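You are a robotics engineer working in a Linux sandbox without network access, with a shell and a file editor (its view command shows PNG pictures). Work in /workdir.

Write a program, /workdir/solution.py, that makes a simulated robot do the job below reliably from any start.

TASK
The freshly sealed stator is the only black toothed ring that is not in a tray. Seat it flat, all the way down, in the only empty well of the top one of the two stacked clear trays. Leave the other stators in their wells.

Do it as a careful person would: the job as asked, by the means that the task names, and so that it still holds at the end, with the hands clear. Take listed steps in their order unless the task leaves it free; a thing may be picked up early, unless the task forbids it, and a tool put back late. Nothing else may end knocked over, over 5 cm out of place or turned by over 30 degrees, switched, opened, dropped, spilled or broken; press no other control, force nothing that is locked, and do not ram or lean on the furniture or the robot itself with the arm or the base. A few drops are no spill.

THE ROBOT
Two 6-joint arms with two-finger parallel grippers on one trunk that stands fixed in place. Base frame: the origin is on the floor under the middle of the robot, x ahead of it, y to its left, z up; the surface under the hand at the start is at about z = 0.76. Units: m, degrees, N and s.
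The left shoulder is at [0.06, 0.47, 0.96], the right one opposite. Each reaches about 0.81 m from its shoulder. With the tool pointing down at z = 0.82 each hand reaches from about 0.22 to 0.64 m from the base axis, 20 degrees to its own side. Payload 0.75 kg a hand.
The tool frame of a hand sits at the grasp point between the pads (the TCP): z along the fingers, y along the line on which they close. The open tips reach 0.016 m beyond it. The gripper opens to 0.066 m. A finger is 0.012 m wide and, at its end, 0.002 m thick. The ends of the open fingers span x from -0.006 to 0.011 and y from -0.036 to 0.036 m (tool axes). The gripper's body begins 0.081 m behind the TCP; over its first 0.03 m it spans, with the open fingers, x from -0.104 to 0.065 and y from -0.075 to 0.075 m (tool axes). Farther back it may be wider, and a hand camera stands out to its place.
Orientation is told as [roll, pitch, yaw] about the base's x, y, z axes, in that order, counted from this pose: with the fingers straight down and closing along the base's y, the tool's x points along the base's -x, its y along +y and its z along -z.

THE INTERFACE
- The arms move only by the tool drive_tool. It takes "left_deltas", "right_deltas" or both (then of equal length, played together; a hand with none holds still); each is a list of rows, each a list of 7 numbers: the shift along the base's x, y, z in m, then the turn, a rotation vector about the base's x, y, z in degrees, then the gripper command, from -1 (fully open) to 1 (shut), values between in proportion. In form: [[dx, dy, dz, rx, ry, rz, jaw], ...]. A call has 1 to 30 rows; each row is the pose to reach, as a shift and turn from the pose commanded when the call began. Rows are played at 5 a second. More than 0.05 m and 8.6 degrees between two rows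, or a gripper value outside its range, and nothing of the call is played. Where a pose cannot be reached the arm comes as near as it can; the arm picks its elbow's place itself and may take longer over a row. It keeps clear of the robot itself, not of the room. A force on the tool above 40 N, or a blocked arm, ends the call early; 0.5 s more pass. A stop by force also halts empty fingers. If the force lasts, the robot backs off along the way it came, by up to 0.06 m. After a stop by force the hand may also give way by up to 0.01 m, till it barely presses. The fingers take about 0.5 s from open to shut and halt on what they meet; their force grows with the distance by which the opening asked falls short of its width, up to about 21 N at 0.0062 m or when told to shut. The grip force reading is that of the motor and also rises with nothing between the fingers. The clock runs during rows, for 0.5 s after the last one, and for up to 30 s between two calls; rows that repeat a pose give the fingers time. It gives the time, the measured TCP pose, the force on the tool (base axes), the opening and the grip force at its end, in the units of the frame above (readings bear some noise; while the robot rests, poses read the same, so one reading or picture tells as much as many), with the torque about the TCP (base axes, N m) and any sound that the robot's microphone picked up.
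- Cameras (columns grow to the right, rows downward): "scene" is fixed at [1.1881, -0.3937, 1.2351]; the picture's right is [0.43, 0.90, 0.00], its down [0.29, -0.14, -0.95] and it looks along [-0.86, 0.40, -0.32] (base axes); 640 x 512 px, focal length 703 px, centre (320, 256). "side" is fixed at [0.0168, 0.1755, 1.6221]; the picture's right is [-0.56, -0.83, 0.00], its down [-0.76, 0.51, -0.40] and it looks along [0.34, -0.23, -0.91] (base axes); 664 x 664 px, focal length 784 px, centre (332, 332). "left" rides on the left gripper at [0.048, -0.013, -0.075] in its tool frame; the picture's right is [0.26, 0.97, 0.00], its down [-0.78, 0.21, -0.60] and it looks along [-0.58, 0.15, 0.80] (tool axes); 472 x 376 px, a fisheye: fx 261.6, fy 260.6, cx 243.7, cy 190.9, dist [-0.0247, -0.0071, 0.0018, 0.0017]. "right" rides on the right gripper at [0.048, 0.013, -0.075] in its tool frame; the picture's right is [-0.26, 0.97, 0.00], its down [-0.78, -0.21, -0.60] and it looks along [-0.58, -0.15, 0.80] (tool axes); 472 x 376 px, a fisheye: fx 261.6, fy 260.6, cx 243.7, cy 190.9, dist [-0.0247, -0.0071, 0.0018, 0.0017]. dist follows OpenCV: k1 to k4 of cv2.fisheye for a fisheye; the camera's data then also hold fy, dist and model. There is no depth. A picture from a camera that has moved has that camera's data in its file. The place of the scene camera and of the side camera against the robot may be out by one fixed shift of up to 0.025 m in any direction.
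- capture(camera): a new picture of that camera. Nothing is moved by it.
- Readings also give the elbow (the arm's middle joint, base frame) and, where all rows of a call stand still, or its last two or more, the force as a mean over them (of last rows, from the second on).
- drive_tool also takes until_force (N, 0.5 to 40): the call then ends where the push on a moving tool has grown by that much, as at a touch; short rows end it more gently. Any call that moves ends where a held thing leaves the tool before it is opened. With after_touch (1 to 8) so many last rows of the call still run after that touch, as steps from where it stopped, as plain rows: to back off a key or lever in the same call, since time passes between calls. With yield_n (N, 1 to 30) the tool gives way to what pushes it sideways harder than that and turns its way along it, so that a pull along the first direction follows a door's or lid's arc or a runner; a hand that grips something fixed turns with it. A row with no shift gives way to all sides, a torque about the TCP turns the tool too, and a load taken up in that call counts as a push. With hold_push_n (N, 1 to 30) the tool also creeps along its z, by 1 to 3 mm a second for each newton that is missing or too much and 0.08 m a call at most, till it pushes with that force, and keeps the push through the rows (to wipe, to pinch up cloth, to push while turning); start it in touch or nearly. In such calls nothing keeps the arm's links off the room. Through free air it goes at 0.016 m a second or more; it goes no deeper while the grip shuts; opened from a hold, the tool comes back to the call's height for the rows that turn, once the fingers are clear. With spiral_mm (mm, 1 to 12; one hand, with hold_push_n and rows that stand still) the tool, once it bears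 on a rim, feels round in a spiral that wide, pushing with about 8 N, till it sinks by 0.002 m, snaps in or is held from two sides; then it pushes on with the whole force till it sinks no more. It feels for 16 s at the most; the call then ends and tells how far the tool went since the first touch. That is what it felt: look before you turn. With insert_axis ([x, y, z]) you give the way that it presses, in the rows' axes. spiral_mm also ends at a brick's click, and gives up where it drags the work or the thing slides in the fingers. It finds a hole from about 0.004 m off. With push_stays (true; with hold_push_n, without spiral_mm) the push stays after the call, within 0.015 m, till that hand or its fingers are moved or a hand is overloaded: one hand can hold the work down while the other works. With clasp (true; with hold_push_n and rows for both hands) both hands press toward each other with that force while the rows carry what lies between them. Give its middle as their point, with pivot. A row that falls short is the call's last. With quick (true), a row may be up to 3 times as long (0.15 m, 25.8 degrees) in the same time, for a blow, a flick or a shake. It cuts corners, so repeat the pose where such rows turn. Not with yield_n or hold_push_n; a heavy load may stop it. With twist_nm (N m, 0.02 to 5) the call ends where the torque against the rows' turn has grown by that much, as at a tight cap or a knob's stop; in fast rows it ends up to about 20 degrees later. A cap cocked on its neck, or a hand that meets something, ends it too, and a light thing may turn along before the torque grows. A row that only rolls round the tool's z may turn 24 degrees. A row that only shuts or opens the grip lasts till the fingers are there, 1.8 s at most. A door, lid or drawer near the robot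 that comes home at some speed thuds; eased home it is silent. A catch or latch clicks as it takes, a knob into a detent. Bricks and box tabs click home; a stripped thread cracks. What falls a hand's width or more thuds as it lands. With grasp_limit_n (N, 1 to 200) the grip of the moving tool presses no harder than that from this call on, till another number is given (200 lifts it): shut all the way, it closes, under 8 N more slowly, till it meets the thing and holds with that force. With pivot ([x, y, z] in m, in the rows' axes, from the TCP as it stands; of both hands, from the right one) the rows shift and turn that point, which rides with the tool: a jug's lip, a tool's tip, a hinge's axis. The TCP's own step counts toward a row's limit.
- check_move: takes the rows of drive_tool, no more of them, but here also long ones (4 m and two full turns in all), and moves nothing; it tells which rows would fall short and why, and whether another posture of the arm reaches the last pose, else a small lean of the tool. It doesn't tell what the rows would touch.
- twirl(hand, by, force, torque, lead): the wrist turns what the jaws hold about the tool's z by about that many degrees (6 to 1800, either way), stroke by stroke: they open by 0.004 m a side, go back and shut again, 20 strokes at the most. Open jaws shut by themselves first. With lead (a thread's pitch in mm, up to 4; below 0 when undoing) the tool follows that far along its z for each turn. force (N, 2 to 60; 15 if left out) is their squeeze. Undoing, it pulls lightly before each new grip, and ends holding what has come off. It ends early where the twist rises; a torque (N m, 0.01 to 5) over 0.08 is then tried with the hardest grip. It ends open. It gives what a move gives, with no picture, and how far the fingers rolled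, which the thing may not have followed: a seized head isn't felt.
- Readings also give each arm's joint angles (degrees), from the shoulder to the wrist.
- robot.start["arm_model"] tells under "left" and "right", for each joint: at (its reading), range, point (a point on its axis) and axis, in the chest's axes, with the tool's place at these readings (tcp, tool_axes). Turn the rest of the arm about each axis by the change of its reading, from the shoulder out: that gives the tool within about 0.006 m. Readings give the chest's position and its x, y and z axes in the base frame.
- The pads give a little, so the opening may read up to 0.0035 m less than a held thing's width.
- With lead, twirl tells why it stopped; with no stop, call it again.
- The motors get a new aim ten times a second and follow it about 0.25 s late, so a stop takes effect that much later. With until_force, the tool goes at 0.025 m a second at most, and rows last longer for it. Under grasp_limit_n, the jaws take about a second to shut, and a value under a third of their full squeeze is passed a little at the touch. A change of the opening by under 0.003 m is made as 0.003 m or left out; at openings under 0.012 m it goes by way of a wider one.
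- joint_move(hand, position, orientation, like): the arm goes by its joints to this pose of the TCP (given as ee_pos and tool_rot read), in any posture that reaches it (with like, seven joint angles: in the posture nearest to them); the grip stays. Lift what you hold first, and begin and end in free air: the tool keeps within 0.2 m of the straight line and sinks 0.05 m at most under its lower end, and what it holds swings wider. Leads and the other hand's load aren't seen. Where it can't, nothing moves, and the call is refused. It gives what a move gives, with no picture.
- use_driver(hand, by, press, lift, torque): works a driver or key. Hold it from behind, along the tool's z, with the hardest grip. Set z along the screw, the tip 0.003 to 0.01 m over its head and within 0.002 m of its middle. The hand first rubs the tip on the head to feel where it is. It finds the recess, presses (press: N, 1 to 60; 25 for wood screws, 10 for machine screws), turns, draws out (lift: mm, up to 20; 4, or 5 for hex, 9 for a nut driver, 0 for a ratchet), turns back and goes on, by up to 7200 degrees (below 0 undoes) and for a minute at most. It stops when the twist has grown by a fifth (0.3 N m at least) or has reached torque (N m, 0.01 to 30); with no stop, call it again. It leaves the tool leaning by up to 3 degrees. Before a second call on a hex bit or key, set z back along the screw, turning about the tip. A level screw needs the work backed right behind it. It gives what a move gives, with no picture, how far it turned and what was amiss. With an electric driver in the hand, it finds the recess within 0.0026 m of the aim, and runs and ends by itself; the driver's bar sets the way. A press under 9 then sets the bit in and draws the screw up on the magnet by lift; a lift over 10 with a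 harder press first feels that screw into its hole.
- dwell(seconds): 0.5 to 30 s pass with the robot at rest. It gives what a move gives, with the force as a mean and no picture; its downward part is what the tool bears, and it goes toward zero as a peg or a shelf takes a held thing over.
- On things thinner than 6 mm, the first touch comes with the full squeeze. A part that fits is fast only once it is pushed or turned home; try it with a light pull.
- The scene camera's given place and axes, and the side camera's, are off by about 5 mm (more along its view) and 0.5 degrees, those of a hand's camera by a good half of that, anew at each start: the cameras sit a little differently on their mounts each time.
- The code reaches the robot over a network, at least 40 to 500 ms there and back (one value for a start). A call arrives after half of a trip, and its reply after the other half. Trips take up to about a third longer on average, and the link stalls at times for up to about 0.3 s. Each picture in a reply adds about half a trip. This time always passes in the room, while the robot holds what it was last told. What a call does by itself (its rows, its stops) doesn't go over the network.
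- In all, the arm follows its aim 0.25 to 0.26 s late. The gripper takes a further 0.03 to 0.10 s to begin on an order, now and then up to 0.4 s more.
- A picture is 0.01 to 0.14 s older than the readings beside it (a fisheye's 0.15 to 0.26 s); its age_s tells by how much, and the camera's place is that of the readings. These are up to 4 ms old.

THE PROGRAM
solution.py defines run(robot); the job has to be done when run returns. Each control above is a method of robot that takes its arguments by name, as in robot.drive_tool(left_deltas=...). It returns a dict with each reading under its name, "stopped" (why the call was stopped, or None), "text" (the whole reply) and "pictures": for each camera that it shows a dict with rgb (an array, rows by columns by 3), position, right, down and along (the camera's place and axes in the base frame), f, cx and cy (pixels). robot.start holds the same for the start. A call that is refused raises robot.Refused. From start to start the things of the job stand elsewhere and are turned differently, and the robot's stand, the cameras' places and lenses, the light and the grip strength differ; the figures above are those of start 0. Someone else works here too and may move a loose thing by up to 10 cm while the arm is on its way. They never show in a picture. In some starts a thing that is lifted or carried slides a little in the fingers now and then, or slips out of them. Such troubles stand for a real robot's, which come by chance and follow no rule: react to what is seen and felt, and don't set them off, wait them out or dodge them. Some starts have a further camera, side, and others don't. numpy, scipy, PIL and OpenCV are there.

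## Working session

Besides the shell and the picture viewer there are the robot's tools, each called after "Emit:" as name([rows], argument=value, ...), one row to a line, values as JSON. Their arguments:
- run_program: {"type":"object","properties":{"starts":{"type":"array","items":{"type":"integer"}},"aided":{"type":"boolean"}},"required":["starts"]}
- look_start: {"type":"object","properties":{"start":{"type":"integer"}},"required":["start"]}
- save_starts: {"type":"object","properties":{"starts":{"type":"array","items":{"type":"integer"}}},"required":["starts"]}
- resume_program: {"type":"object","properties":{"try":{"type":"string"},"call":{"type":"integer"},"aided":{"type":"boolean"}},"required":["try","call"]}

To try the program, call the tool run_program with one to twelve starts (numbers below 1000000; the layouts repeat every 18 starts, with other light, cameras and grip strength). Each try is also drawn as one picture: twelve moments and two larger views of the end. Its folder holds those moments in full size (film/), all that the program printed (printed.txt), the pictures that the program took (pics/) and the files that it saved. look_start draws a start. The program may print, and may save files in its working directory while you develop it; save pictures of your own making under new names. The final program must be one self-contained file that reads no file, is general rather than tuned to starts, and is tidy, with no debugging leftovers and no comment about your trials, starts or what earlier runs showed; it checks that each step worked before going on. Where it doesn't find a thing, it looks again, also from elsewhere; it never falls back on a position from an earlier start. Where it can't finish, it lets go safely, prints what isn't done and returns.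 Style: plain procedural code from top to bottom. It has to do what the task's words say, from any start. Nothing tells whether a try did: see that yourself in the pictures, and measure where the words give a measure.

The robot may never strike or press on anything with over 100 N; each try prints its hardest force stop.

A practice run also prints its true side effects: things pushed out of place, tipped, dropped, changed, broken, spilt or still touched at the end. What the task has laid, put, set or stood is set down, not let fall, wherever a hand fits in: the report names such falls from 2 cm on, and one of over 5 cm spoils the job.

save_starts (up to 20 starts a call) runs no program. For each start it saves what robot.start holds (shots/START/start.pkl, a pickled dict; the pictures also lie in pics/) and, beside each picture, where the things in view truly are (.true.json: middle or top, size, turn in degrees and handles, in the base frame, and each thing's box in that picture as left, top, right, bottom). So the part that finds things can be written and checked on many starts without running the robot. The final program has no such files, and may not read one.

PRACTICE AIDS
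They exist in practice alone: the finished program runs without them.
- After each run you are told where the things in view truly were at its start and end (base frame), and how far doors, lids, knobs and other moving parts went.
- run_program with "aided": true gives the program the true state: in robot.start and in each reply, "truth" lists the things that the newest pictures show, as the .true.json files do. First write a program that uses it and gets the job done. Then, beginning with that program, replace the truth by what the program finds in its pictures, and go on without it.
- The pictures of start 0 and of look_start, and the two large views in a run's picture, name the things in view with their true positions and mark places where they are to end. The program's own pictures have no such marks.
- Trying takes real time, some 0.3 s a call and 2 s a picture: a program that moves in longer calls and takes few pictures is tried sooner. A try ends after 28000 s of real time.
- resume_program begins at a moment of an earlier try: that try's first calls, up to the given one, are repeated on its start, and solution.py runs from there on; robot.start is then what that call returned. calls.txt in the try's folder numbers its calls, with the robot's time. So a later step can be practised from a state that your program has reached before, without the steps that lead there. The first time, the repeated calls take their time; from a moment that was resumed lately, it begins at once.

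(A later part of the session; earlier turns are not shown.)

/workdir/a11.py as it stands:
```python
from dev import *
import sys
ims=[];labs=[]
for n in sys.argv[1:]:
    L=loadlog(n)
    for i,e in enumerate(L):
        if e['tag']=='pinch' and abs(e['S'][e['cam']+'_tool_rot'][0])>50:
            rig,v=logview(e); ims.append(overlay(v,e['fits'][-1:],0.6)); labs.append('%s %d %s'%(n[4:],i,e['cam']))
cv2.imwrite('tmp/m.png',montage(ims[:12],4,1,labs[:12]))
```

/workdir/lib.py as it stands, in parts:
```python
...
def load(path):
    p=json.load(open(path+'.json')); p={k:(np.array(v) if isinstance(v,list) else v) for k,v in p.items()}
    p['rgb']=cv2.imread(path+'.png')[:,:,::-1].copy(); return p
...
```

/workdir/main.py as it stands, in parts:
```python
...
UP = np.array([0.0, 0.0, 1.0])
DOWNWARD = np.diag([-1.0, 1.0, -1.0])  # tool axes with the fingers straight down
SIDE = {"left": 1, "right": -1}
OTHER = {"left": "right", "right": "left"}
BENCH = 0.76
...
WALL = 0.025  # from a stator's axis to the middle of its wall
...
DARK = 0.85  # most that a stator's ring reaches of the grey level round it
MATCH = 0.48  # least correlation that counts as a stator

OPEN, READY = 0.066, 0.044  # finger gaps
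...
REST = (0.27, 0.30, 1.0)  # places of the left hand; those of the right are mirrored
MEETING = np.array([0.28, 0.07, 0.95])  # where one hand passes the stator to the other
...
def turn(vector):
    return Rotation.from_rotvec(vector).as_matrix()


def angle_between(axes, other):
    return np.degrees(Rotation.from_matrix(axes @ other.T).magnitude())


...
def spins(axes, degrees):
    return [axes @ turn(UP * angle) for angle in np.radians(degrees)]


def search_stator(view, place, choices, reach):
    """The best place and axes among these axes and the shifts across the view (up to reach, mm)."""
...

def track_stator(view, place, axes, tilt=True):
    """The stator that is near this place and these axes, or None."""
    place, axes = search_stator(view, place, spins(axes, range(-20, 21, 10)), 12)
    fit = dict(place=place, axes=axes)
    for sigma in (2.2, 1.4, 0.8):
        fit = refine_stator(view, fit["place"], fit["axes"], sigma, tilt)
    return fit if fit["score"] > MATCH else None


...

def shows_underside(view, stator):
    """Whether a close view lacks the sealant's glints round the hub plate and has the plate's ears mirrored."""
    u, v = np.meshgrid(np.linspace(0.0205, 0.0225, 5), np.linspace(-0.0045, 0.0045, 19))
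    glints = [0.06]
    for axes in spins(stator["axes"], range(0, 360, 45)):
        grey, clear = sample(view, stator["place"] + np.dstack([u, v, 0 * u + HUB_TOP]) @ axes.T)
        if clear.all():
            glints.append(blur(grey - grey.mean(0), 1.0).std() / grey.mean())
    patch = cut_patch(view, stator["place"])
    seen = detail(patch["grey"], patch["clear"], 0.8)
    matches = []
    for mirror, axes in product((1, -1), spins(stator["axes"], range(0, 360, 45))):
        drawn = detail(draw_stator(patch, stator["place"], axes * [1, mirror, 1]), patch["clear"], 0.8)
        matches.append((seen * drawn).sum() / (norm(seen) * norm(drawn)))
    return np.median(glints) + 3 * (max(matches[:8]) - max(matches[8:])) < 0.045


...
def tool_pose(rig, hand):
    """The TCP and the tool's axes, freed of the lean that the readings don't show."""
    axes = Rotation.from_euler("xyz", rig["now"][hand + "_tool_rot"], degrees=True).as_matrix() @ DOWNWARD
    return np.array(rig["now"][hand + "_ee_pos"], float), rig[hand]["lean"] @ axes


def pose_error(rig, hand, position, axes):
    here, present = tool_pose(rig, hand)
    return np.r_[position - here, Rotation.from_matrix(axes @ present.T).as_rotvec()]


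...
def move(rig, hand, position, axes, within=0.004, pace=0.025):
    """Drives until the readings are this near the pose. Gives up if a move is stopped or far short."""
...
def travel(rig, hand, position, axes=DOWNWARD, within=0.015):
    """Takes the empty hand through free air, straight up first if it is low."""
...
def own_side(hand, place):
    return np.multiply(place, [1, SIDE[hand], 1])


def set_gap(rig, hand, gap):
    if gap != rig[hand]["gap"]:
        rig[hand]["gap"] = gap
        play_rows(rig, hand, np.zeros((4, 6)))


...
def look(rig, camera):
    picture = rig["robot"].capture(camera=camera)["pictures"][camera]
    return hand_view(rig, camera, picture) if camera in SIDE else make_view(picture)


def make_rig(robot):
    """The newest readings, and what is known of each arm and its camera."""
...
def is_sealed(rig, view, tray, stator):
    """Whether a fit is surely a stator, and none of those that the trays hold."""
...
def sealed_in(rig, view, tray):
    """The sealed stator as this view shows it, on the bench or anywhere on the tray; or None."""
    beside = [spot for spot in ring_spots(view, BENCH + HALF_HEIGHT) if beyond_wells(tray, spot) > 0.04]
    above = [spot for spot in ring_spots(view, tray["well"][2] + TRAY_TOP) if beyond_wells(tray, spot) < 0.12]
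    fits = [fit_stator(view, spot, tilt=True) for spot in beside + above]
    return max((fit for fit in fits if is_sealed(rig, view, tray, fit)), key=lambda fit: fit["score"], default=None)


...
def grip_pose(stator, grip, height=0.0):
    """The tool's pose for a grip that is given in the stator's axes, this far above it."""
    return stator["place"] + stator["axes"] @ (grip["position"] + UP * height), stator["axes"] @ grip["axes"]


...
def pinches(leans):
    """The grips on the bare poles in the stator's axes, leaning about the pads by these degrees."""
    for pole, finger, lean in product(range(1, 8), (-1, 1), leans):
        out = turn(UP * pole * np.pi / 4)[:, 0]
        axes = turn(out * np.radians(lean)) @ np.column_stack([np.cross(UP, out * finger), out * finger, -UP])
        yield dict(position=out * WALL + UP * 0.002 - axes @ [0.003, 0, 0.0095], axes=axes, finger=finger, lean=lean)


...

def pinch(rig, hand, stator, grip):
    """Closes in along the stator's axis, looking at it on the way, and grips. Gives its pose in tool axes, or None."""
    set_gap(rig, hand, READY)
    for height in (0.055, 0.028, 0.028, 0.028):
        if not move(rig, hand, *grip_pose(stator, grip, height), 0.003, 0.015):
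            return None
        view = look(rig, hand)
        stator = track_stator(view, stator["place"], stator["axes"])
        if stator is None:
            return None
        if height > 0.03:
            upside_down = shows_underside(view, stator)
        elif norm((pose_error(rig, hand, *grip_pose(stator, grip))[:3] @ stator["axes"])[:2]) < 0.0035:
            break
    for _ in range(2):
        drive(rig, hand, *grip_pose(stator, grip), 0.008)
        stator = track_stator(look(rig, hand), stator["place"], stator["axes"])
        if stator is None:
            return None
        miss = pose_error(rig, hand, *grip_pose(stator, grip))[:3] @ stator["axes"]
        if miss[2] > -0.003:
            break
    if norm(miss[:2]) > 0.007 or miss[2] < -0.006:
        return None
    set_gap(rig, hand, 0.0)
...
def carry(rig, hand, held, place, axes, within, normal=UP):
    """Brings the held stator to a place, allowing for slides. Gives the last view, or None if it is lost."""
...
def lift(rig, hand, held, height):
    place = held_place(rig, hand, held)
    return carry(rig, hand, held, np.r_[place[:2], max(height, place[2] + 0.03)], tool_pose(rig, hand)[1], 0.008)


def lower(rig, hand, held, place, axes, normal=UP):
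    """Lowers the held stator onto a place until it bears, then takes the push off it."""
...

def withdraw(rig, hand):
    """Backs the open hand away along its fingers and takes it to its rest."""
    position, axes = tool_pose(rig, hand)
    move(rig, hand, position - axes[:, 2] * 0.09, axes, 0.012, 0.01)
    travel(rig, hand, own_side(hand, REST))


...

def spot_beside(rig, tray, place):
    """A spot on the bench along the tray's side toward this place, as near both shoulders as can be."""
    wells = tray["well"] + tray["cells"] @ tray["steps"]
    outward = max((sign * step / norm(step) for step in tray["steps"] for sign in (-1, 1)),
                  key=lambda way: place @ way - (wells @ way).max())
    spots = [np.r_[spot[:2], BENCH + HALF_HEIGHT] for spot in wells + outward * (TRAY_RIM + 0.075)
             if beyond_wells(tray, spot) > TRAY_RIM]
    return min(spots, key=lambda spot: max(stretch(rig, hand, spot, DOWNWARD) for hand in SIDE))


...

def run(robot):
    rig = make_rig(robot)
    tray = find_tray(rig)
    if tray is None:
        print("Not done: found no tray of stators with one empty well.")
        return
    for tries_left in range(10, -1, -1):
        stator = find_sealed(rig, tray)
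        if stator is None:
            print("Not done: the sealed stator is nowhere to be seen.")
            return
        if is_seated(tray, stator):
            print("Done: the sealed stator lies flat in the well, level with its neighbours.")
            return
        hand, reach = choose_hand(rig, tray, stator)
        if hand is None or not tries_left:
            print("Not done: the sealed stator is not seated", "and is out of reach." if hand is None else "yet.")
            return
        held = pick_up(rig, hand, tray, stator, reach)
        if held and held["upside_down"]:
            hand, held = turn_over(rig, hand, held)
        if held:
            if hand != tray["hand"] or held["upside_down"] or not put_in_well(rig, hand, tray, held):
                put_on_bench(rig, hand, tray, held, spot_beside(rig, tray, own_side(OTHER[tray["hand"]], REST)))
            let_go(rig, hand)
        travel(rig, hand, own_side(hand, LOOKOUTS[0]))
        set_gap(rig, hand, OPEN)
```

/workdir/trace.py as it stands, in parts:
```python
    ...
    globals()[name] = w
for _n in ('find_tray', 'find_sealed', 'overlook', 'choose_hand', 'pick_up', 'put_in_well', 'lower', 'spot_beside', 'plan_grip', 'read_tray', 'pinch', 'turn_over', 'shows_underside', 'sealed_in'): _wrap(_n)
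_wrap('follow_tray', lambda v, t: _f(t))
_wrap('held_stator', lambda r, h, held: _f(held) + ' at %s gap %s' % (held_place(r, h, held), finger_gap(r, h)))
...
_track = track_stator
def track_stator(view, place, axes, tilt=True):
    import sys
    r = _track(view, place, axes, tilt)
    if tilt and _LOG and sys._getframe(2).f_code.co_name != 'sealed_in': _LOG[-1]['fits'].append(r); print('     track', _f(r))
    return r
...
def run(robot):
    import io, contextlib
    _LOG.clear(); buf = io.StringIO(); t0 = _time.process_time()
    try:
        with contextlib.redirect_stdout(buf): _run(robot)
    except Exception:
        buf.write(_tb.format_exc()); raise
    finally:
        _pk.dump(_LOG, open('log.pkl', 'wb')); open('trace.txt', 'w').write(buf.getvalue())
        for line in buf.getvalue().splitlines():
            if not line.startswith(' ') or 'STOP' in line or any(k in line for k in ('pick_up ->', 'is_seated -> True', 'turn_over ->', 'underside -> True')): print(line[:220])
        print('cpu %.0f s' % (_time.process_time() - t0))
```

View /workdir/tmp/h_base.png

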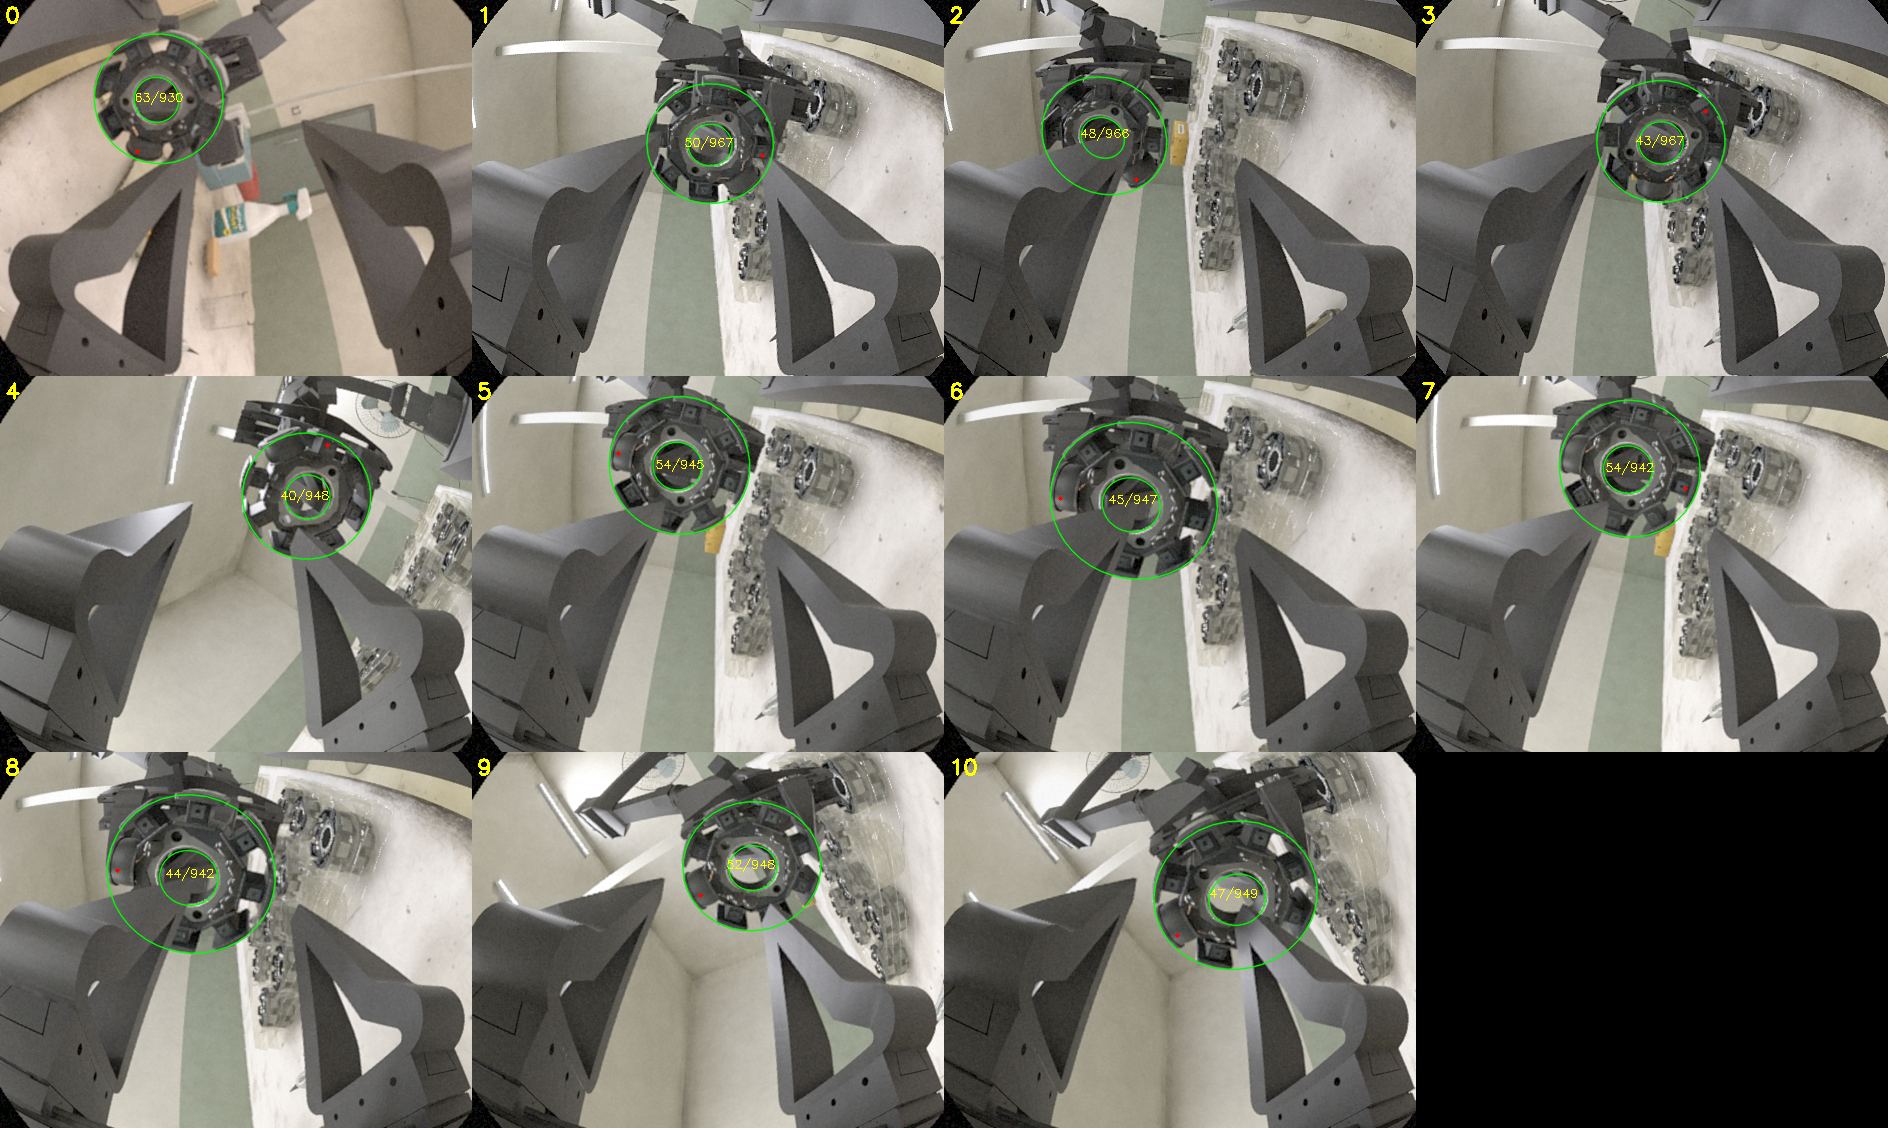

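```bash
cd /workdir; python - <<'E'
s=open('main.py').read()
def rep(a,b,n=1):
    global s
    assert s.count(a)==n,(s.count(a),a)
    s=s.replace(a,b)
def between(a,b,new):
    global s
    i=s.index(a); j=s.index(b,i); s=s[:i]+new+s[j:]
rep('MATCH = 0.48  # least correlation that counts as a stator\n','MATCH, FAINT_MATCH = 0.48, 0.33  # least correlation that counts as a stator, and as one before a dark gripper\n')
rep('def track_stator(view, place, axes, tilt=True):','def track_stator(view, place, axes, tilt=True, least=MATCH):')
rep('fit["score"] > MATCH else','fit["score"] > least else')
rep('def pinch(rig, hand, stator, grip):','def pinch(rig, hand, stator, grip, least=MATCH):')
rep('stator = track_stator(view, stator["place"], stator["axes"])','stator = track_stator(view, stator["place"], stator["axes"], least=least)')
rep('stator = track_stator(look(rig, hand), stator["place"], stator["axes"])','stator = track_stator(look(rig, hand), stator["place"], stator["axes"], least=least)')
between('def withdraw(','def spot_beside(','')
between('def run(robot)','def run(robot)','''# ---------------------------------------------------------------- turning over

def facing(hand):
    """The tool's axes with the fingers level and pointing at the other hand."""
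    return turn([-SIDE[hand] * np.pi / 2, 0, 0]) @ DOWNWARD


def take_over(rig, hand, place, axes, free):
    """Pinches the stator that the other hand holds out, at its free side. Gives its pose in tool axes, or None."""
    aim = facing(hand) @ turn([0, -np.radians(20), 0])  # the lean lets the camera see past the other gripper
    if not travel(rig, hand, place + free - aim[:, 2] * 0.11, aim, 0.01):
        return None
    view, choices = look(rig, hand), spins(axes, range(0, 360, 45))
    starts = [search_stator(view, place + axes @ [x, y, 0], choices, 12) for x, y in product((-0.025, 0, 0.025), repeat=2)]
    stator = best_of(track_stator(view, *start, least=FAINT_MATCH) for start in starts)
    if stator is None:
        return None
    grip = min(pinches((-20, 20)), key=lambda grip: angle_between(grip_pose(stator, grip)[1], aim) / 90
               + norm(grip_pose(stator, grip)[0] - stator["place"] - free) / WALL)
    return pinch(rig, hand, stator, grip, FAINT_MATCH)


def turn_over(rig, giver, held):
    """Passes the stator to the other hand, which takes it by the far face. Gives the hand that has it, and how."""
    if not (lift(rig, giver, held, BENCH + 0.11) and carry(rig, giver, held, MEETING, DOWNWARD, 0.01)
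            and carry(rig, giver, held, MEETING, facing(giver), 0.006, -facing(giver)[:, 2])):
        return giver, None
    position, axes = tool_pose(rig, giver)
    far_face = axes @ held["axes"] * [1, -1, -1]
    taken = take_over(rig, OTHER[giver], position + axes @ held["place"], far_face, axes @ held["place"])
    hand, held = (OTHER[giver], taken) if taken else (giver, held)
    set_gap(rig, OTHER[hand], READY)
    position, axes = tool_pose(rig, OTHER[hand])
    move(rig, OTHER[hand], position - axes[:, 2] * 0.09, axes, 0.012, 0.01)
    travel(rig, OTHER[hand], own_side(OTHER[hand], REST))
    set_gap(rig, OTHER[hand], OPEN)
    return hand, carry(rig, hand, held, MEETING, DOWNWARD, 0.01) and held


# ---------------------------------------------------------------- the job

''')
rep('def shows_underside(','''def best_of(fits):
    return max(filter(None, fits), key=lambda fit: fit["score"], default=None)


def shows_underside(''')
rep('''    return max((fit for fit in fits if is_sealed(rig, view, tray, fit)), key=lambda fit: fit["score"], default=None)''','''    return best_of(fit for fit in fits if is_sealed(rig, view, tray, fit))''')
open('main.py','w').write(s)
t=open('trace.py').read()
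t=t.replace("def track_stator(view, place, axes, tilt=True):","def track_stator(view, place, axes, tilt=True, least=MATCH):").replace("_track(view, place, axes, tilt)","_track(view, place, axes, tilt, least)").replace("'sealed_in')\n","'sealed_in')\n").replace("'shows_underside', 'sealed_in')","'shows_underside', 'sealed_in', 'take_over')").replace("'turn_over ->', 'underside -> True')","'turn_over ->',)")
open('trace.py','w').write(t)
E
cat > exp4.py <<'E'

_pick = pick_up
_N = [0]
def pick_up(rig, hand, tray, stator, reach):
    held = _pick(rig, hand, tray, stator, reach)
    if held and not _N[0]: held["upside_down"] = True
    return held
_turn_over = turn_over
def turn_over(rig, hand, held):
    while held and _N[0] < 4:
        h0 = hand
        hand, held = _turn_over(rig, hand, held)
        if not held and not _N[0]: return hand, held
        _N[0] += 1
        print("PASS", h0, hand, held and held["upside_down"])
        if _N[0] == 4 or not held: return hand, held
    return _turn_over(rig, hand, held)
E
cat main.py exp4.py trace.py > solution.py; python -c "import ast;ast.parse(open('solution.py').read())"; grep -n "def \|least" trace.py | head -20
```

```text
8:def _f(x):
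17:def _wrap(name, extra=None):
19:    def w(*a, **k):
27:def track_stator(view, place, axes, tilt=True, least=MATCH):
29:    r = _track(view, place, axes, tilt, least)
33:def play_rows(rig, hand, rows):
40:def drive(rig, hand, position, axes, *a, **k):
44:def look(rig, camera):
55:def run(robot):
```

Emit:
run_program(starts=[4,7], aided=true)

```text
start 4: the program ran to its end; ended at 299 s after 227 calls; force stops 0; side effects: none; picture: runs/015_start4/film.png
truly, at the start (base frame, m): sealed stator middle [0.258, 0.2, 0.773], turned -42.0 degrees; upper tray empty well top [0.4, -0.054, 0.789], turned -90.0 degrees; bare stator middle [0.29, -0.054, 0.802], turned -90.0 degrees; bare stator middle [0.288, -0.056, 0.774], turned -109.0 degrees; bare stator middle [0.4, -0.173, 0.802], turned -90.0 degrees; bare stator middle [0.29, -0.175, 0.802], turned -90.0 degrees; bare stator middle [0.51, -0.055, 0.802], turned 160.0 degrees; upper stator tray middle [0.454, -0.175, 0.805], turned -90.0 degrees; bare stator middle [0.508, -0.055, 0.774], turned -7.0 degrees; lower stator tray middle [0.453, -0.176, 0.778], turned -90.0 degrees; bare stator middle [0.508, -0.176, 0.802], turned -165.0 degrees; nozzle cap middle [0.47, 0.25, 0.784], turned -90.0 degrees; bare stator middle [0.509, -0.175, 0.774], turned 130.0 degrees; drip pan middle [0.478, 0.31, 0.768], turned -89.0 degrees; grooved block middle [0.27, 0.35, 0.765], turned -90.0 degrees; bare stator middle [0.4, -0.293, 0.802], turned -90.0 degrees
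truly, at the end (base frame, m): sealed stator middle [0.402, -0.054, 0.802], turned -1.0 degrees; upper tray empty well top [0.397, -0.055, 0.789], turned -90.0 degrees; bare stator middle [0.289, -0.054, 0.802], turned -90.0 degrees; bare stator middle [0.289, -0.176, 0.802], turned -90.0 degrees; bare stator middle [0.288, -0.056, 0.774], turned -109.0 degrees; grooved block middle [0.27, 0.35, 0.765], turned -90.0 degrees; bare stator middle [0.399, -0.173, 0.802], turned -90.0 degrees; upper stator tray middle [0.453, -0.174, 0.805], turned -90.0 degrees; bare stator middle [0.509, -0.055, 0.802], turned 160.0 degrees; lower stator tray middle [0.453, -0.176, 0.778], turned -90.0 degrees; bare stator middle [0.507, -0.175, 0.802], turned -165.0 degrees; bare stator middle [0.508, -0.055, 0.774], turned -7.0 degrees; nozzle cap middle [0.47, 0.25, 0.784], turned -90.0 degrees; bare stator middle [0.289, -0.294, 0.802], turned -90.0 degrees; bare stator middle [0.399, -0.293, 0.802], turned -89.0 degrees; bare stator middle [0.508, -0.175, 0.774], turned 130.0 degrees
  pick_up -> held([  2.9 -25.6  11.7] n[-2.  -0.9]) 
PASS left right True
PASS right left False
PASS left right False
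PASS right left False
  turn_over -> [left, held([  3.3 -25.3  11.6] n[-11.4   2.4])] 
  pick_up -> held([  4.9 -24.6  10. ] n[-13.5   0.4]) 
  is_seated -> True off [ 5.4  1.3 -3.1]
Done: the sealed stator lies flat in the well, level with its neighbours.
cpu 35 s

start 7: the program ran to its end; ended at 854 s after 671 calls; force stops 1, the hardest at 40 N; side effects: none; picture: runs/015_start7/film.png
truly, at the start (base frame, m): sealed stator middle [0.385, 0.041, 0.773], turned 125.0 degrees; upper tray empty well top [0.45, -0.104, 0.789], turned -90.0 degrees; nozzle cap middle [0.52, 0.2, 0.784], turned -90.0 degrees; bare stator middle [0.34, -0.225, 0.802], turned -90.0 degrees; bare stator middle [0.45, -0.223, 0.802], turned -90.0 degrees; grooved block middle [0.32, 0.3, 0.765], turned -90.0 degrees; drip pan middle [0.528, 0.26, 0.768], turned -89.0 degrees; bare stator middle [0.34, -0.104, 0.802], turned -90.0 degrees; bare stator middle [0.34, -0.343, 0.802], turned -90.0 degrees; upper stator tray middle [0.504, -0.225, 0.805], turned -90.0 degrees; bare stator middle [0.45, -0.343, 0.802], turned -90.0 degrees; bare stator middle [0.338, -0.106, 0.774], turned -109.0 degrees; sealant tube middle [0.612, 0.06, 0.77], turned 0.0 degrees; bare stator middle [0.339, -0.346, 0.774], turned 165.0 degrees; lower stator tray middle [0.503, -0.226, 0.778], turned -90.0 degrees; bare stator middle [0.449, -0.346, 0.774], turned -144.0 degrees
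truly, at the end (base frame, m): sealed stator middle [0.341, 0.051, 0.773], turned -70.0 degrees; upper tray empty well top [0.45, -0.104, 0.789], turned -90.0 degrees; bare stator middle [0.34, -0.104, 0.802], turned -90.0 degrees; grooved block middle [0.32, 0.3, 0.765], turned -90.0 degrees; bare stator middle [0.34, -0.225, 0.802], turned -90.0 degrees; bare stator middle [0.338, -0.106, 0.774], turned -109.0 degrees; bare stator middle [0.45, -0.223, 0.802], turned -90.0 degrees; upper stator tray middle [0.504, -0.225, 0.805], turned -90.0 degrees; bare stator middle [0.56, -0.105, 0.802], turned 160.0 degrees; lower stator tray middle [0.503, -0.226, 0.778], turned -90.0 degrees; bare stator middle [0.558, -0.226, 0.802], turned -165.0 degrees; bare stator middle [0.558, -0.105, 0.774], turned -7.0 degrees; bare stator middle [0.34, -0.343, 0.802], turned -90.0 degrees; rag middle [0.361, 0.499, 0.769], its own corners [[0.281, 0.51, 0.761], [0.29, 0.42, 0.767], [0.449, 0.51, 0.766], [0.427, 0.562, 0.76]], 59% lying open; bare stator middle [0.45, -0.343, 0.802], turned -90.0 degrees; bare stator middle [0.559, -0.225, 0.774], turned 130.0 degrees
truly, parts that move: test button slides from 0 (shut) to 4 (open) mm: -0 at the start, -0 to -0 on the way, -0 at the end
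  pick_up -> held([  6.1 -24.9  10.4] n[-19.1  -0.2]) 
STOP t40 in drive/move at [0.2893, 0.0876, 0.9115] F [-9.2, -28.8, -5.5]: stopped in row 3 (right hand): the force on the tool passed its limit at 40
PASS right left True
PASS left left True
PASS left left True
PASS left left True
  turn_over -> [left, held([  4.3 -26.3  13.1] n[-10.    4.2])] 
  pick_up -> held([  5.1 -25.6   9.1] n[-12.9   1. ]) 
  turn_over -> [right, held([  3.8 -25.9   8.6] n[-9.   4.5])] 
  pick_up -> held([  5.1 -25.8  10.8] n[-13.1   1. ]) 
  turn_over -> [right, held([  4.3 -26.1  10.4] n[-11.4   2.2])] 
  pick_up -> held([  5.3 -25.7  10.3] n[-13.1   1.3]) 
  turn_over -> [right, held([  4.3 -26.   10.7] n[-11.6   3.2])] 
  pick_up -> held([  5.2 -25.9   8.7] n[-13.2   1.3]) 
  turn_over -> [right, held([  4.1 -25.8   9.7] n[-12.1   2.5])] 
  pick_up -> held([  5.6 -25.7   9.4] n[-13.5   0.4]) 
STOP t577 in drive/move at [0.3227, 0.0623, 0.8696] F [-6.5, -10.0, -1.1]: stopped in row 7 (right hand): the held thing left the tool; the commanded 
  turn_over -> [right, None] 
  pick_up -> held([ 5.5 24.3  9.1] n[-19.6   0.5]) 
STOP t612 in drive/move at [0.3263, 0.0461, 0.8772] F [-4.9, -13.9, -2.6]: stopped in row 8 (right hand): the held thing left the tool; the commanded 
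  turn_over -> [right, None] 
  pick_up -> held([ 5.5 25.6 11.5] n[-15.3   0.7]) 
  turn_over -> [right, held([ 5.1 25.8 11. ] n[-12.6  -1. ])] 
  pick_up -> held([ 5.5 25.8 11.6] n[-14.9   0.1]) 
  turn_over -> [right, held([ 4.8 26.2 10.8] n[-9.9 -2.9])] 
  pick_up -> held([ 5.9 25.2 10.3] n[-14.9   0. ]) 
  turn_over -> [right, held([ 4.2 25.9  9.6] n[-9.1 -3.5])] 
Not done: the sealed stator is not seated yet.
cpu 97 s
```

```bash
cd /workdir; grep -n "" runs/015_start7/trace.txt | sed -n '/PASS right left/,$p' | sed -n 1,75p | cut -c1-200; python a11.py 015_start7
```

```text
107:PASS right left True
108:      t84 left to [0.2885 0.0892 1.0106] rot [-0.1, -15.7, -17.3] err [ -2.2   1.3 -17.7] [1.9 0.6 0.8] F [-8.5, 17.6, -9.8] reach 0.479 
109:      t86 left to [0.2885 0.0892 1.0106] rot [1.6, -14.6, -16.8] err [-0.3 -0.1  0.3] [ 0.   0.  -0.1] F [2.3, -2.7, 5.9] reach 0.479 
110:    #20 look left held_stator TRUTH [0.283, 0.063, 0.997] yaw -19.0 tilt 178
111:     track fit([0.2802 0.0651 0.9962] n[-0.4  0.1] yaw 118 s0.63 c0.68)
112:  held_stator -> view held([  4.7 -26.   12.6] n[-14.1   1.5]) at [0.2802 0.0651 0.9962] gap 0.0275
113:      t87 left to [0.2814 0.0957 0.9641] rot [1.8, -14.2, -0.6] err [ 0.4 -0.6 -0.6] [-0.2  0.1  0.3] F [2.0, -2.4, 5.7] reach 0.461 
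114:    #21 look left held_stator TRUTH [0.283, 0.068, 0.952] yaw -4.0 tilt 179
115:     track fit([0.2801 0.0705 0.9515] n[-2.7  2.7] yaw 132 s0.61 c0.67)
116:  held_stator -> view held([  3.8 -26.2  11.8] n[-11.5   4.4]) at [0.2801 0.0705 0.9515] gap 0.0272
117:      t89 left to [0.2812 0.0843 0.9249] rot [-20.5, -13.1, 5.4] err [ -0.   -8.9 -29.8] [-65.6   1.6  -2.3] F [8.2, -17.1, -1.7] reach 0.264 
118:      t90 left to [0.2812 0.0843 0.9249] rot [-23.4, -14.1, 6.1] err [  0.2  -7.4 -32.6] [-62.9   2.7  -3.1] F [10.0, -16.1, -0.5] reach 0.264 
119:      t91 left to [0.2812 0.0843 0.9249] rot [-26.5, -14.7, 7.4] err [  1.2  -6.4 -35.1] [-60.    3.2  -4.1] F [9.0, -15.1, -0.7] reach 0.264 
120:    #22 look left held_stator TRUTH [0.284, 0.061, 0.962] yaw -1.0 tilt 152
121:     track fit([0.2799 0.0617 0.9601] n[-5.5 29.8] yaw 138 s0.64 c0.68)
122:  held_stator -> view held([  3.7 -26.2  11.8] n[-10.9   4.4]) at [0.2799 0.0617 0.9601] gap 0.0272
123:      t92 left to [0.2812 0.0843 0.9248] rot [-29.7, -15.5, 8.2] err [  2.8  -4.5 -38. ] [-57.1   4.5  -5.3] F [9.2, -16.4, -1.6] reach 0.265 
124:      t92 left to [0.2812 0.0843 0.9248] rot [-33.0, -15.6, 9.7] err [  3.8  -2.5 -40.9] [-53.9   4.5  -6.3] F [11.1, -16.2, -2.4] reach 0.265 
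125:      t93 left to [0.2812 0.0843 0.9248] rot [-36.4, -16.3, 10.8] err [  5.2  -1.3 -42.5] [-50.8   5.4  -7.1] F [8.8, -15.6, -2.1] reach 0.265 
126:    #23 look left held_stator TRUTH [0.28, 0.057, 0.974] yaw 1.0 tilt 142
127:     track fit([0.2751 0.0569 0.9722] n[-7.9 37.3] yaw 140 s0.71 c0.68)
128:  held_stator -> view held([  4.7 -26.4  11.4] n[-11.5   2.9]) at [0.2751 0.0569 0.9722] gap 0.0272
129:      t94 left to [0.2822 0.0834 0.9243] rot [-39.3, -16.5, 11.6] err [  8.   -0.8 -45.2] [-49.6   5.5  -7.1] F [9.0, -15.6, -3.2] reach 0.265 
130:      t95 left to [0.2822 0.0834 0.9243] rot [-42.8, -16.2, 12.9] err [ 10.5   1.1 -47.3] [-46.2   5.5  -7.7] F [8.8, -16.2, -2.0] reach 0.265 
131:      t96 left to [0.2822 0.0834 0.9243] rot [-44.4, -16.3, 13.3] err [ 11.9   2.  -48.2] [-44.7   5.8  -7.9] F [5.5, -15.9, -2.6] reach 0.265 
132:    #24 look left held_stator TRUTH [0.276, 0.054, 0.984] yaw 2.0 tilt 134
133:     track fit([0.2699 0.0533 0.9811] n[-10.1  44.3] yaw 145 s0.71 c0.68)
134:  held_stator -> view held([  4.2 -26.6  11.8] n[-10.6   2.6]) at [0.2699 0.0533 0.9811] gap 0.0272
135:      t100 right to [ 0.2318 -0.0782  0.9898] rot [89.0, 0.8, -18.9] err [-0.1  4.2  6. ] [ 0.8  0.  -1.1] F [-3.1, -9.3, 7.2] reach 0.231 
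136:    #25 look right take_over TRUTH [0.275, 0.055, 0.983] yaw 2.0 tilt 134
137:     track None
138:     track None
139:     track None
140:     track None
141:     track None
142:     track None
143:     track None
144:     track None
145:     track None
146:  take_over -> None 
147:      t105 right to [ 0.2026 -0.1665  0.985 ] rot [90.1, 0.5, -18.9] err [ 0.7 -2.  -6.6] [-0.7  0.7 -0.1] F [4.0, 10.5, -9.9] reach 0.141 
148:      t110 right to [ 0.27 -0.3   1.  ] rot [0.4, 1.3, -1.0] err [-1.3 -0.5 -0.5] [-0.3 -0.2  1. ] F [-7.8, -7.8, -6.2] reach 0.361 
149:      t114 left to [0.2818 0.096  0.9635] rot [3.9, -10.0, -0.9] err [ 0.6 -3.4  6.8] [-1.2 -0.6  0.4] F [-7.5, 16.8, -6.8] reach 0.470 
150:    #26 look left held_stator TRUTH [0.283, 0.071, 0.943] yaw -5.0 tilt 179
151:     track fit([0.2799 0.0741 0.943 ] n[-0.5  1.5] yaw 131 s0.62 c0.67)
152:  held_stator -> view held([  3.3 -26.1  11.5] n[-9.5  5.4]) at [0.2799 0.0741 0.943 ] gap 0.0267
153:PASS left left True
154:      t116 left to [0.2813 0.099  0.9874] rot [5.1, -9.2, -1.2] err [-0.6  2.3 -1.1] [ 0.3 -0.3  0.1] F [-1.7, 6.9, -11.6] reach 0.487 
155:    #27 look left held_stator TRUTH [0.283, 0.069, 0.974] yaw -6.0 tilt 178
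156:     track fit([0.2799 0.0723 0.9746] n[0.8 0.9] yaw 131 s0.60 c0.67)
157:  held_stator -> view held([  3.7 -25.6  11.3] n[-10.   6.]) at [0.2799 0.0723 0.9746] gap 0.0267
158:      t117 left to [0.2815 0.0942 0.9644] rot [6.3, -10.3, -0.4] err [ 0.2 -2.6  1.7] [-0.2  0.3 -0.2] F [0.0, 0.7, 3.2] reach 0.482 
159:    #28 look left held_stator TRUTH [0.283, 0.069, 0.946] yaw -8.0 tilt 177
160:     track fit([0.28   0.0722 0.9466] n[ 0.1 -1.7] yaw 129 s0.64 c0.68)
161:  held_stator -> view held([  4.  -26.2  12.9] n[-10.4   4.5]) at [0.28   0.0722 0.9466] gap 0.0265
162:      t119 left to [0.2815 0.0854 0.925 ] rot [-13.5, -10.6, 3.6] err [  1.   -9.1 -29.4] [-72.2  -0.   -1. ] F [9.2, -17.6, -1.9] reach 0.265 
163:      t120 left to [0.2815 0.0854 0.925 ] rot [-16.4, -11.7, 4.6] err [  0.9  -7.8 -32.5] [-69.4   0.8  -2.2] F [9.4, -16.8, -1.2] reach 0.265 
164:      t120 left to [0.2815 0.0854 0.925 ] rot [-19.6, -12.6, 5.3] err [  2.3  -6.4 -35.4] [-66.4   1.7  -2.9] F [8.9, -17.2, -1.1] reach 0.265 
165:    #29 look left held_stator TRUTH [0.283, 0.061, 0.958] yaw -6.0 tilt 157
166:     track fit([0.2792 0.0631 0.9569] n[-3.3 25.8] yaw 131 s0.60 c0.67)
167:  held_stator -> view held([  3.3 -26.   12.2] n[-10.3   6.7]) at [0.2792 0.0631 0.9569] gap 0.0262
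168:      t122 left to [0.2808 0.0856 0.9257] rot [-22.6, -13.6, 6.6] err [  2.6  -4.5 -37.5] [-61.4   2.8  -4.2] F [9.1, -16.9, -0.9] reach 0.265 
169:      t122 left to [0.2808 0.0856 0.9257] rot [-25.9, -14.4, 7.2] err [  3.6  -3.1 -39.8] [-58.2   3.8  -4.7] F [8.8, -15.9, -1.9] reach 0.265 
170:      t123 left to [0.2808 0.0856 0.9257] rot [-29.1, -14.9, 8.6] err [  4.6  -1.4 -42.7] [-55.2   4.2  -5.8] F [9.9, -16.0, -2.1] reach 0.265 
171:    #30 look left held_stator TRUTH [0.281, 0.056, 0.971] yaw -4.0 tilt 148
172:     track fit([0.2761 0.0572 0.9692] n[-6.9 33.7] yaw 134 s0.65 c0.68)
173:  held_stator -> view held([  4.2 -26.6  12.6] n[-10.2   5.9]) at [0.2761 0.0572 0.9692] gap 0.0262
174:      t124 left to [0.2817 0.0859 0.9248] rot [-32.2, -15.3, 9.4] err [  7.3   0.1 -45.8] [-53.1   4.8  -6.4] F [9.9, -15.6, -0.8] reach 0.265 
175:      t125 left to [0.2817 0.0859 0.9248] rot [-35.3, -15.5, 10.3] err [  9.3   1.3 -47.9] [-50.2   5.2  -6.9] F [7.6, -16.2, -0.8] reach 0.265 
176:      t126 left to [0.2817 0.0859 0.9248] rot [-37.3, -15.8, 11.4] err [  9.    2.2 -48.1] [-48.3   5.4  -7.8] F [9.4, -16.1, -1.7] reach 0.265 
177:    #31 look left held_stator TRUTH [0.278, 0.054, 0.979] yaw -2.0 tilt 140
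178:     track fit([0.2721 0.0543 0.9774] n[-8.7 38.6] yaw 136 s0.71 c0.68)
179:  held_stator -> view held([  5.  -26.5  12.6] n[-10.6   3.4]) at [0.2721 0.0543 0.9774] gap 0.0262
180:      t130 right to [ 0.2338 -0.0785  0.9818] rot [89.2, 0.7, -19.5] err [-2.7  1.4  4.1] [ 0.6  0.2 -0.5] F [-3.3, -9.3, 7.1] reach 0.231 
181:    #32 look right take_over TRUTH [0.277, 0.055, 0.979] yaw -2.0 tilt 140
```

View /workdir/tmp/m.png

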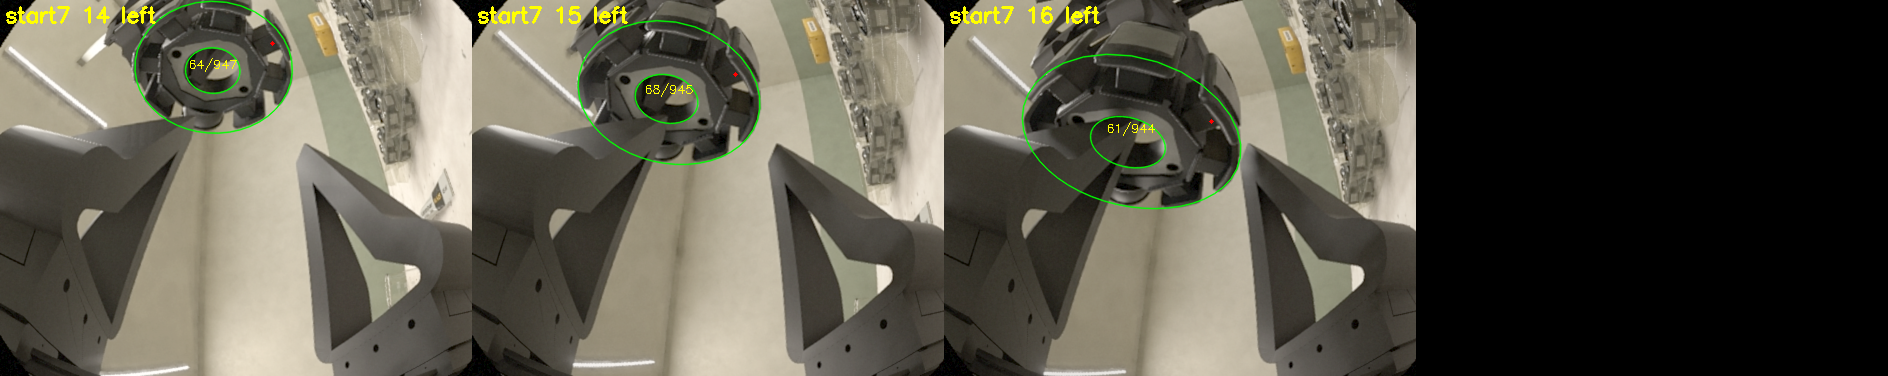

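```bash
cd /workdir; cat > exp5.py <<'E'

def run(robot):
    rig = make_rig(robot)
    for hand in SIDE:
        travel(rig, OTHER[hand], own_side(OTHER[hand], REST))
        travel(rig, hand, own_side(hand, (0.33, 0.12, 0.96)))
        shown = 0
        for M in ((0.28, 0.07, 0.95), (0.33, 0.04, 0.95), (0.37, 0.02, 0.96), (0.42, 0.02, 0.96)):
            out = []
            for lean, roll, back, dz in [(l, 0, 0, d) for l in (-20, 20) for d in (-0.025, 0.025)] + [(-20, r, 0.12, 0.025) for r in (-45, 0, 45)]:
                axes = facing(hand) @ turn([0, 0, np.radians(roll)]) @ turn([0, np.radians(lean), 0])
                position = np.array(M) + UP * dz - axes[:, 2] * (0.01 + back)
                way = pose_error(rig, hand, position, axes)
                rows = [[*(way[:3] * k / 20), *np.degrees(way[3:] * k / 20), -1] for k in range(1, 21)]
                r = robot.check_move(**{hand + "_deltas": rows})
                ok = "short" not in r["text"] or "no row" in r["text"].lower()
                out.append(len(r["text"]))
                if shown < 2 and (len(r["text"]) > 150 or not shown): print(r["text"][:420]); shown += 1
            print(hand, M, out)
E
cat main.py exp5.py > solution.py
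```

```text
(no output)
```

Emit:
run_program(starts=[7], aided=true)

```text
start 7: the program ran to its end; ended at 11 s after 60 calls; force stops 0; side effects: none; picture: runs/016_start7/film.png
truly, at the start (base frame, m): sealed stator middle [0.385, 0.041, 0.773], turned 125.0 degrees; upper tray empty well top [0.45, -0.104, 0.789], turned -90.0 degrees; nozzle cap middle [0.52, 0.2, 0.784], turned -90.0 degrees; bare stator middle [0.34, -0.225, 0.802], turned -90.0 degrees; bare stator middle [0.45, -0.223, 0.802], turned -90.0 degrees; grooved block middle [0.32, 0.3, 0.765], turned -90.0 degrees; drip pan middle [0.528, 0.26, 0.768], turned -89.0 degrees; bare stator middle [0.34, -0.104, 0.802], turned -90.0 degrees; bare stator middle [0.34, -0.343, 0.802], turned -90.0 degrees; upper stator tray middle [0.504, -0.225, 0.805], turned -90.0 degrees; bare stator middle [0.45, -0.343, 0.802], turned -90.0 degrees; bare stator middle [0.338, -0.106, 0.774], turned -109.0 degrees; sealant tube middle [0.612, 0.06, 0.77], turned 0.0 degrees; bare stator middle [0.339, -0.346, 0.774], turned 165.0 degrees; lower stator tray middle [0.503, -0.226, 0.778], turned -90.0 degrees; bare stator middle [0.449, -0.346, 0.774], turned -144.0 degrees
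truly, at the end (base frame, m): sealed stator middle [0.385, 0.041, 0.773], turned 125.0 degrees; upper tray empty well top [0.45, -0.104, 0.789], turned -90.0 degrees; bare stator middle [0.34, -0.104, 0.802], turned -90.0 degrees; bare stator middle [0.338, -0.106, 0.774], turned -109.0 degrees; bare stator middle [0.34, -0.225, 0.802], turned -90.0 degrees; bare stator middle [0.45, -0.223, 0.802], turned -90.0 degrees; grooved block middle [0.32, 0.3, 0.765], turned -90.0 degrees; upper stator tray middle [0.504, -0.225, 0.805], turned -90.0 degrees; lower stator tray middle [0.503, -0.226, 0.778], turned -90.0 degrees; bare stator middle [0.34, -0.343, 0.802], turned -90.0 degrees; bare stator middle [0.56, -0.105, 0.802], turned 160.0 degrees; bare stator middle [0.339, -0.346, 0.774], turned 165.0 degrees; bare stator middle [0.558, -0.105, 0.774], turned -7.0 degrees; bare stator middle [0.558, -0.226, 0.802], turned -165.0 degrees; bare stator middle [0.45, -0.343, 0.802], turned -90.0 degrees; bare stator middle [0.559, -0.225, 0.774], turned 130.0 degrees
every row is in reach
left (0.28, 0.07, 0.95) [21, 21, 21, 21, 21, 21, 21]
left (0.33, 0.04, 0.95) [21, 21, 21, 21, 21, 21, 21]
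left (0.37, 0.02, 0.96) [21, 21, 21, 21, 21, 21, 21]
left (0.42, 0.02, 0.96) [21, 21, 21, 21, 21, 21, 21]
every row is in reach
right (0.28, 0.07, 0.95) [21, 21, 21, 21, 21, 21, 21]
right (0.33, 0.04, 0.95) [21, 21, 21, 21, 21, 21, 21]
right (0.37, 0.02, 0.96) [21, 21, 21, 21, 21, 21, 21]
right (0.42, 0.02, 0.96) [21, 21, 21, 21, 21, 21, 21]
```

```bash
cd /workdir; awk '$2>83 && $2<94' runs/015_start7/calls.txt; cat > solution.py <<'E'
def run(robot):
    print(robot.start["text"])
E
python - <<'E'
import pickle
L=pickle.load(open('/workdir/runs/015_start7/log.pkl','rb'))
for i in (7,8,9,10,11,12,13,17,18,19,20,21,22,23,24): print(i,L[i]['tag'],L[i]['cam'],L[i]['S']['left_joint angles'],L[i]['S']['right_joint angles'])
print(L[22]['S']['text'])
print(L[22]['S'].keys())
E
```

```text
60 84.4 s drive_tool
61 85.6 s drive_tool
62 85.6 s capture
63 87.3 s drive_tool
64 87.4 s capture
65 89.1 s drive_tool
66 89.8 s drive_tool
67 90.6 s drive_tool
68 90.6 s capture
69 91.5 s drive_tool
70 92.3 s drive_tool
71 93.1 s drive_tool
72 93.1 s capture
7 held_stator right [38.5, -16.6, 0.0, 117.9, -0.1, 78.1, 38.6] [56.7, 47.8, 0.0, 71.5, 12.9, 41.3, -29.4]
8 held_stator right [38.5, -16.6, 0.0, 117.9, -0.1, 78.1, 38.6] [57.1, 41.1, 0.0, 63.7, 8.6, 58.1, -24.6]
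9 held_stator right [38.5, -16.7, 0.0, 117.9, -0.1, 78.1, 38.6] [73.2, 59.7, 0.0, 13.2, -17.4, 99.0, 62.0]
10 held_stator right [38.5, -16.7, 0.0, 117.9, -0.1, 78.2, 38.6] [72.6, 51.6, 0.0, 38.0, -15.4, 82.2, 67.5]
11 held_stator right [38.5, -16.7, 0.0, 117.8, -0.1, 78.2, 38.6] [65.3, 21.9, 0.0, 101.2, 86.8, 5.8, -13.4]
12 held_stator right [38.5, -16.6, 0.0, 117.8, -0.1, 78.3, 38.6] [63.5, 25.6, 0.0, 114.2, 166.1, 50.8, -80.0]
13 take_over left [41.7, 18.3, 0.0, 161.8, 151.5, 91.0, -90.4] [63.4, 25.7, 0.0, 114.3, 166.2, 50.8, -80.0]
17 held_stator left [52.2, 34.6, 0.0, 137.3, 161.4, 96.5, -122.1] [63.2, 25.8, 0.0, 114.5, 166.1, 51.1, -80.8]
18 held_stator left [58.7, 1.7, 0.0, 138.9, 175.4, 25.6, -126.2] [37.7, -15.4, 0.0, 116.1, 1.5, 79.4, 38.2]
19 held_stator left [58.5, -2.3, 0.0, 134.5, 175.7, 11.4, -127.0] [37.7, -15.4, 0.0, 116.1, 1.5, 79.4, 38.2]
20 held_stator left [64.3, 10.9, 0.0, 86.8, 167.8, -74.0, -129.8] [37.7, -15.4, 0.0, 116.1, 1.5, 79.4, 38.2]
21 held_stator left [65.6, 13.4, 0.0, 92.0, 165.6, -70.7, -110.4] [37.7, -15.4, 0.0, 116.1, 1.5, 79.4, 38.2]
22 held_stator left [61.2, 1.3, 0.0, 113.5, 175.2, -35.4, -111.8] [37.7, -15.4, 0.0, 116.1, 1.5, 79.4, 38.2]
23 held_stator left [61.6, -2.0, 0.0, 119.9, 174.8, -22.9, -109.0] [37.7, -15.4, 0.0, 116.1, 1.5, 79.4, 38.2]
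24 held_stator left [62.0, -3.9, 0.0, 124.8, 176.0, -12.5, -107.9] [37.7, -15.4, 0.0, 116.0, 1.5, 79.4, 38.2]
time: 90.6
left_ee_pos: [0.28, 0.0907, 0.96]
left_tool_rot: [-26.5, -14.7, 7.4]
left_force: [9.0, -15.1, -0.7]
left_wrist_torque: [0.47, 0.29, -0.01]
left_finger_gap: 0.0272
left_finger_force: 32.7
left_joint angles: [61.2, 1.3, 0.0, 113.5, 175.2, -35.4, -111.8]
left_elbow: [0.0921, 0.4122, 1.2591]
left hand out of reach, approached as far as the arm can: row 1 (row 1: joint 4 at its end (1 is at the shoulder); short by 0.004 m and 4.0 degrees)
right_ee_pos: [0.2723, -0.2992, 1.0102]
right_tool_rot: [1.1, 0.9, -0.8]
right_force: [0.4, -0.3, -0.5]
right_wrist_torque: [0.12, -0.02, 0.03]
right_finger_gap: 0.066
right_finger_force: 0.1
right_joint angles: [37.7, -15.4, 0.0, 116.1, 1.5, 79.4, 38.2]
right_elbow: [0.042, -0.4841, 1.2649]
left joints allow a turn about the tool's z of: [60.0, -280.0]
chest position: [-0.0001, -0.0002, 0.9599]
chest axes: [[1.0, 0.0, 0.0], [0.0, 1.0, 0.0], [0.0, 0.0, 1.0]]
stops so far: 1, the hardest at 40 N
dict_keys(['stopped', 'text', 'time', 'left_ee_pos', 'left_tool_rot', 'left_force', 'left_wrist_torque', 'left_finger_gap', 'left_finger_force', 'left_joint angles', 'left_elbow', 'right_ee_pos', 'right_tool_rot', 'right_force', 'right_wrist_torque', 'right_finger_gap', 'right_finger_force', 'right_joint angles', 'right_elbow', 'chest position', 'chest axes', "left joints allow a turn about the tool's z of", "right joints allow a turn about the tool's z of", 'left_mean force', 'right_mean force', 'right hand out of reach, approached as far as the arm can', 'stops so far', 'stopped in row 3 (right hand)', 'left hand out of reach, approached as far as the arm can'])
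```

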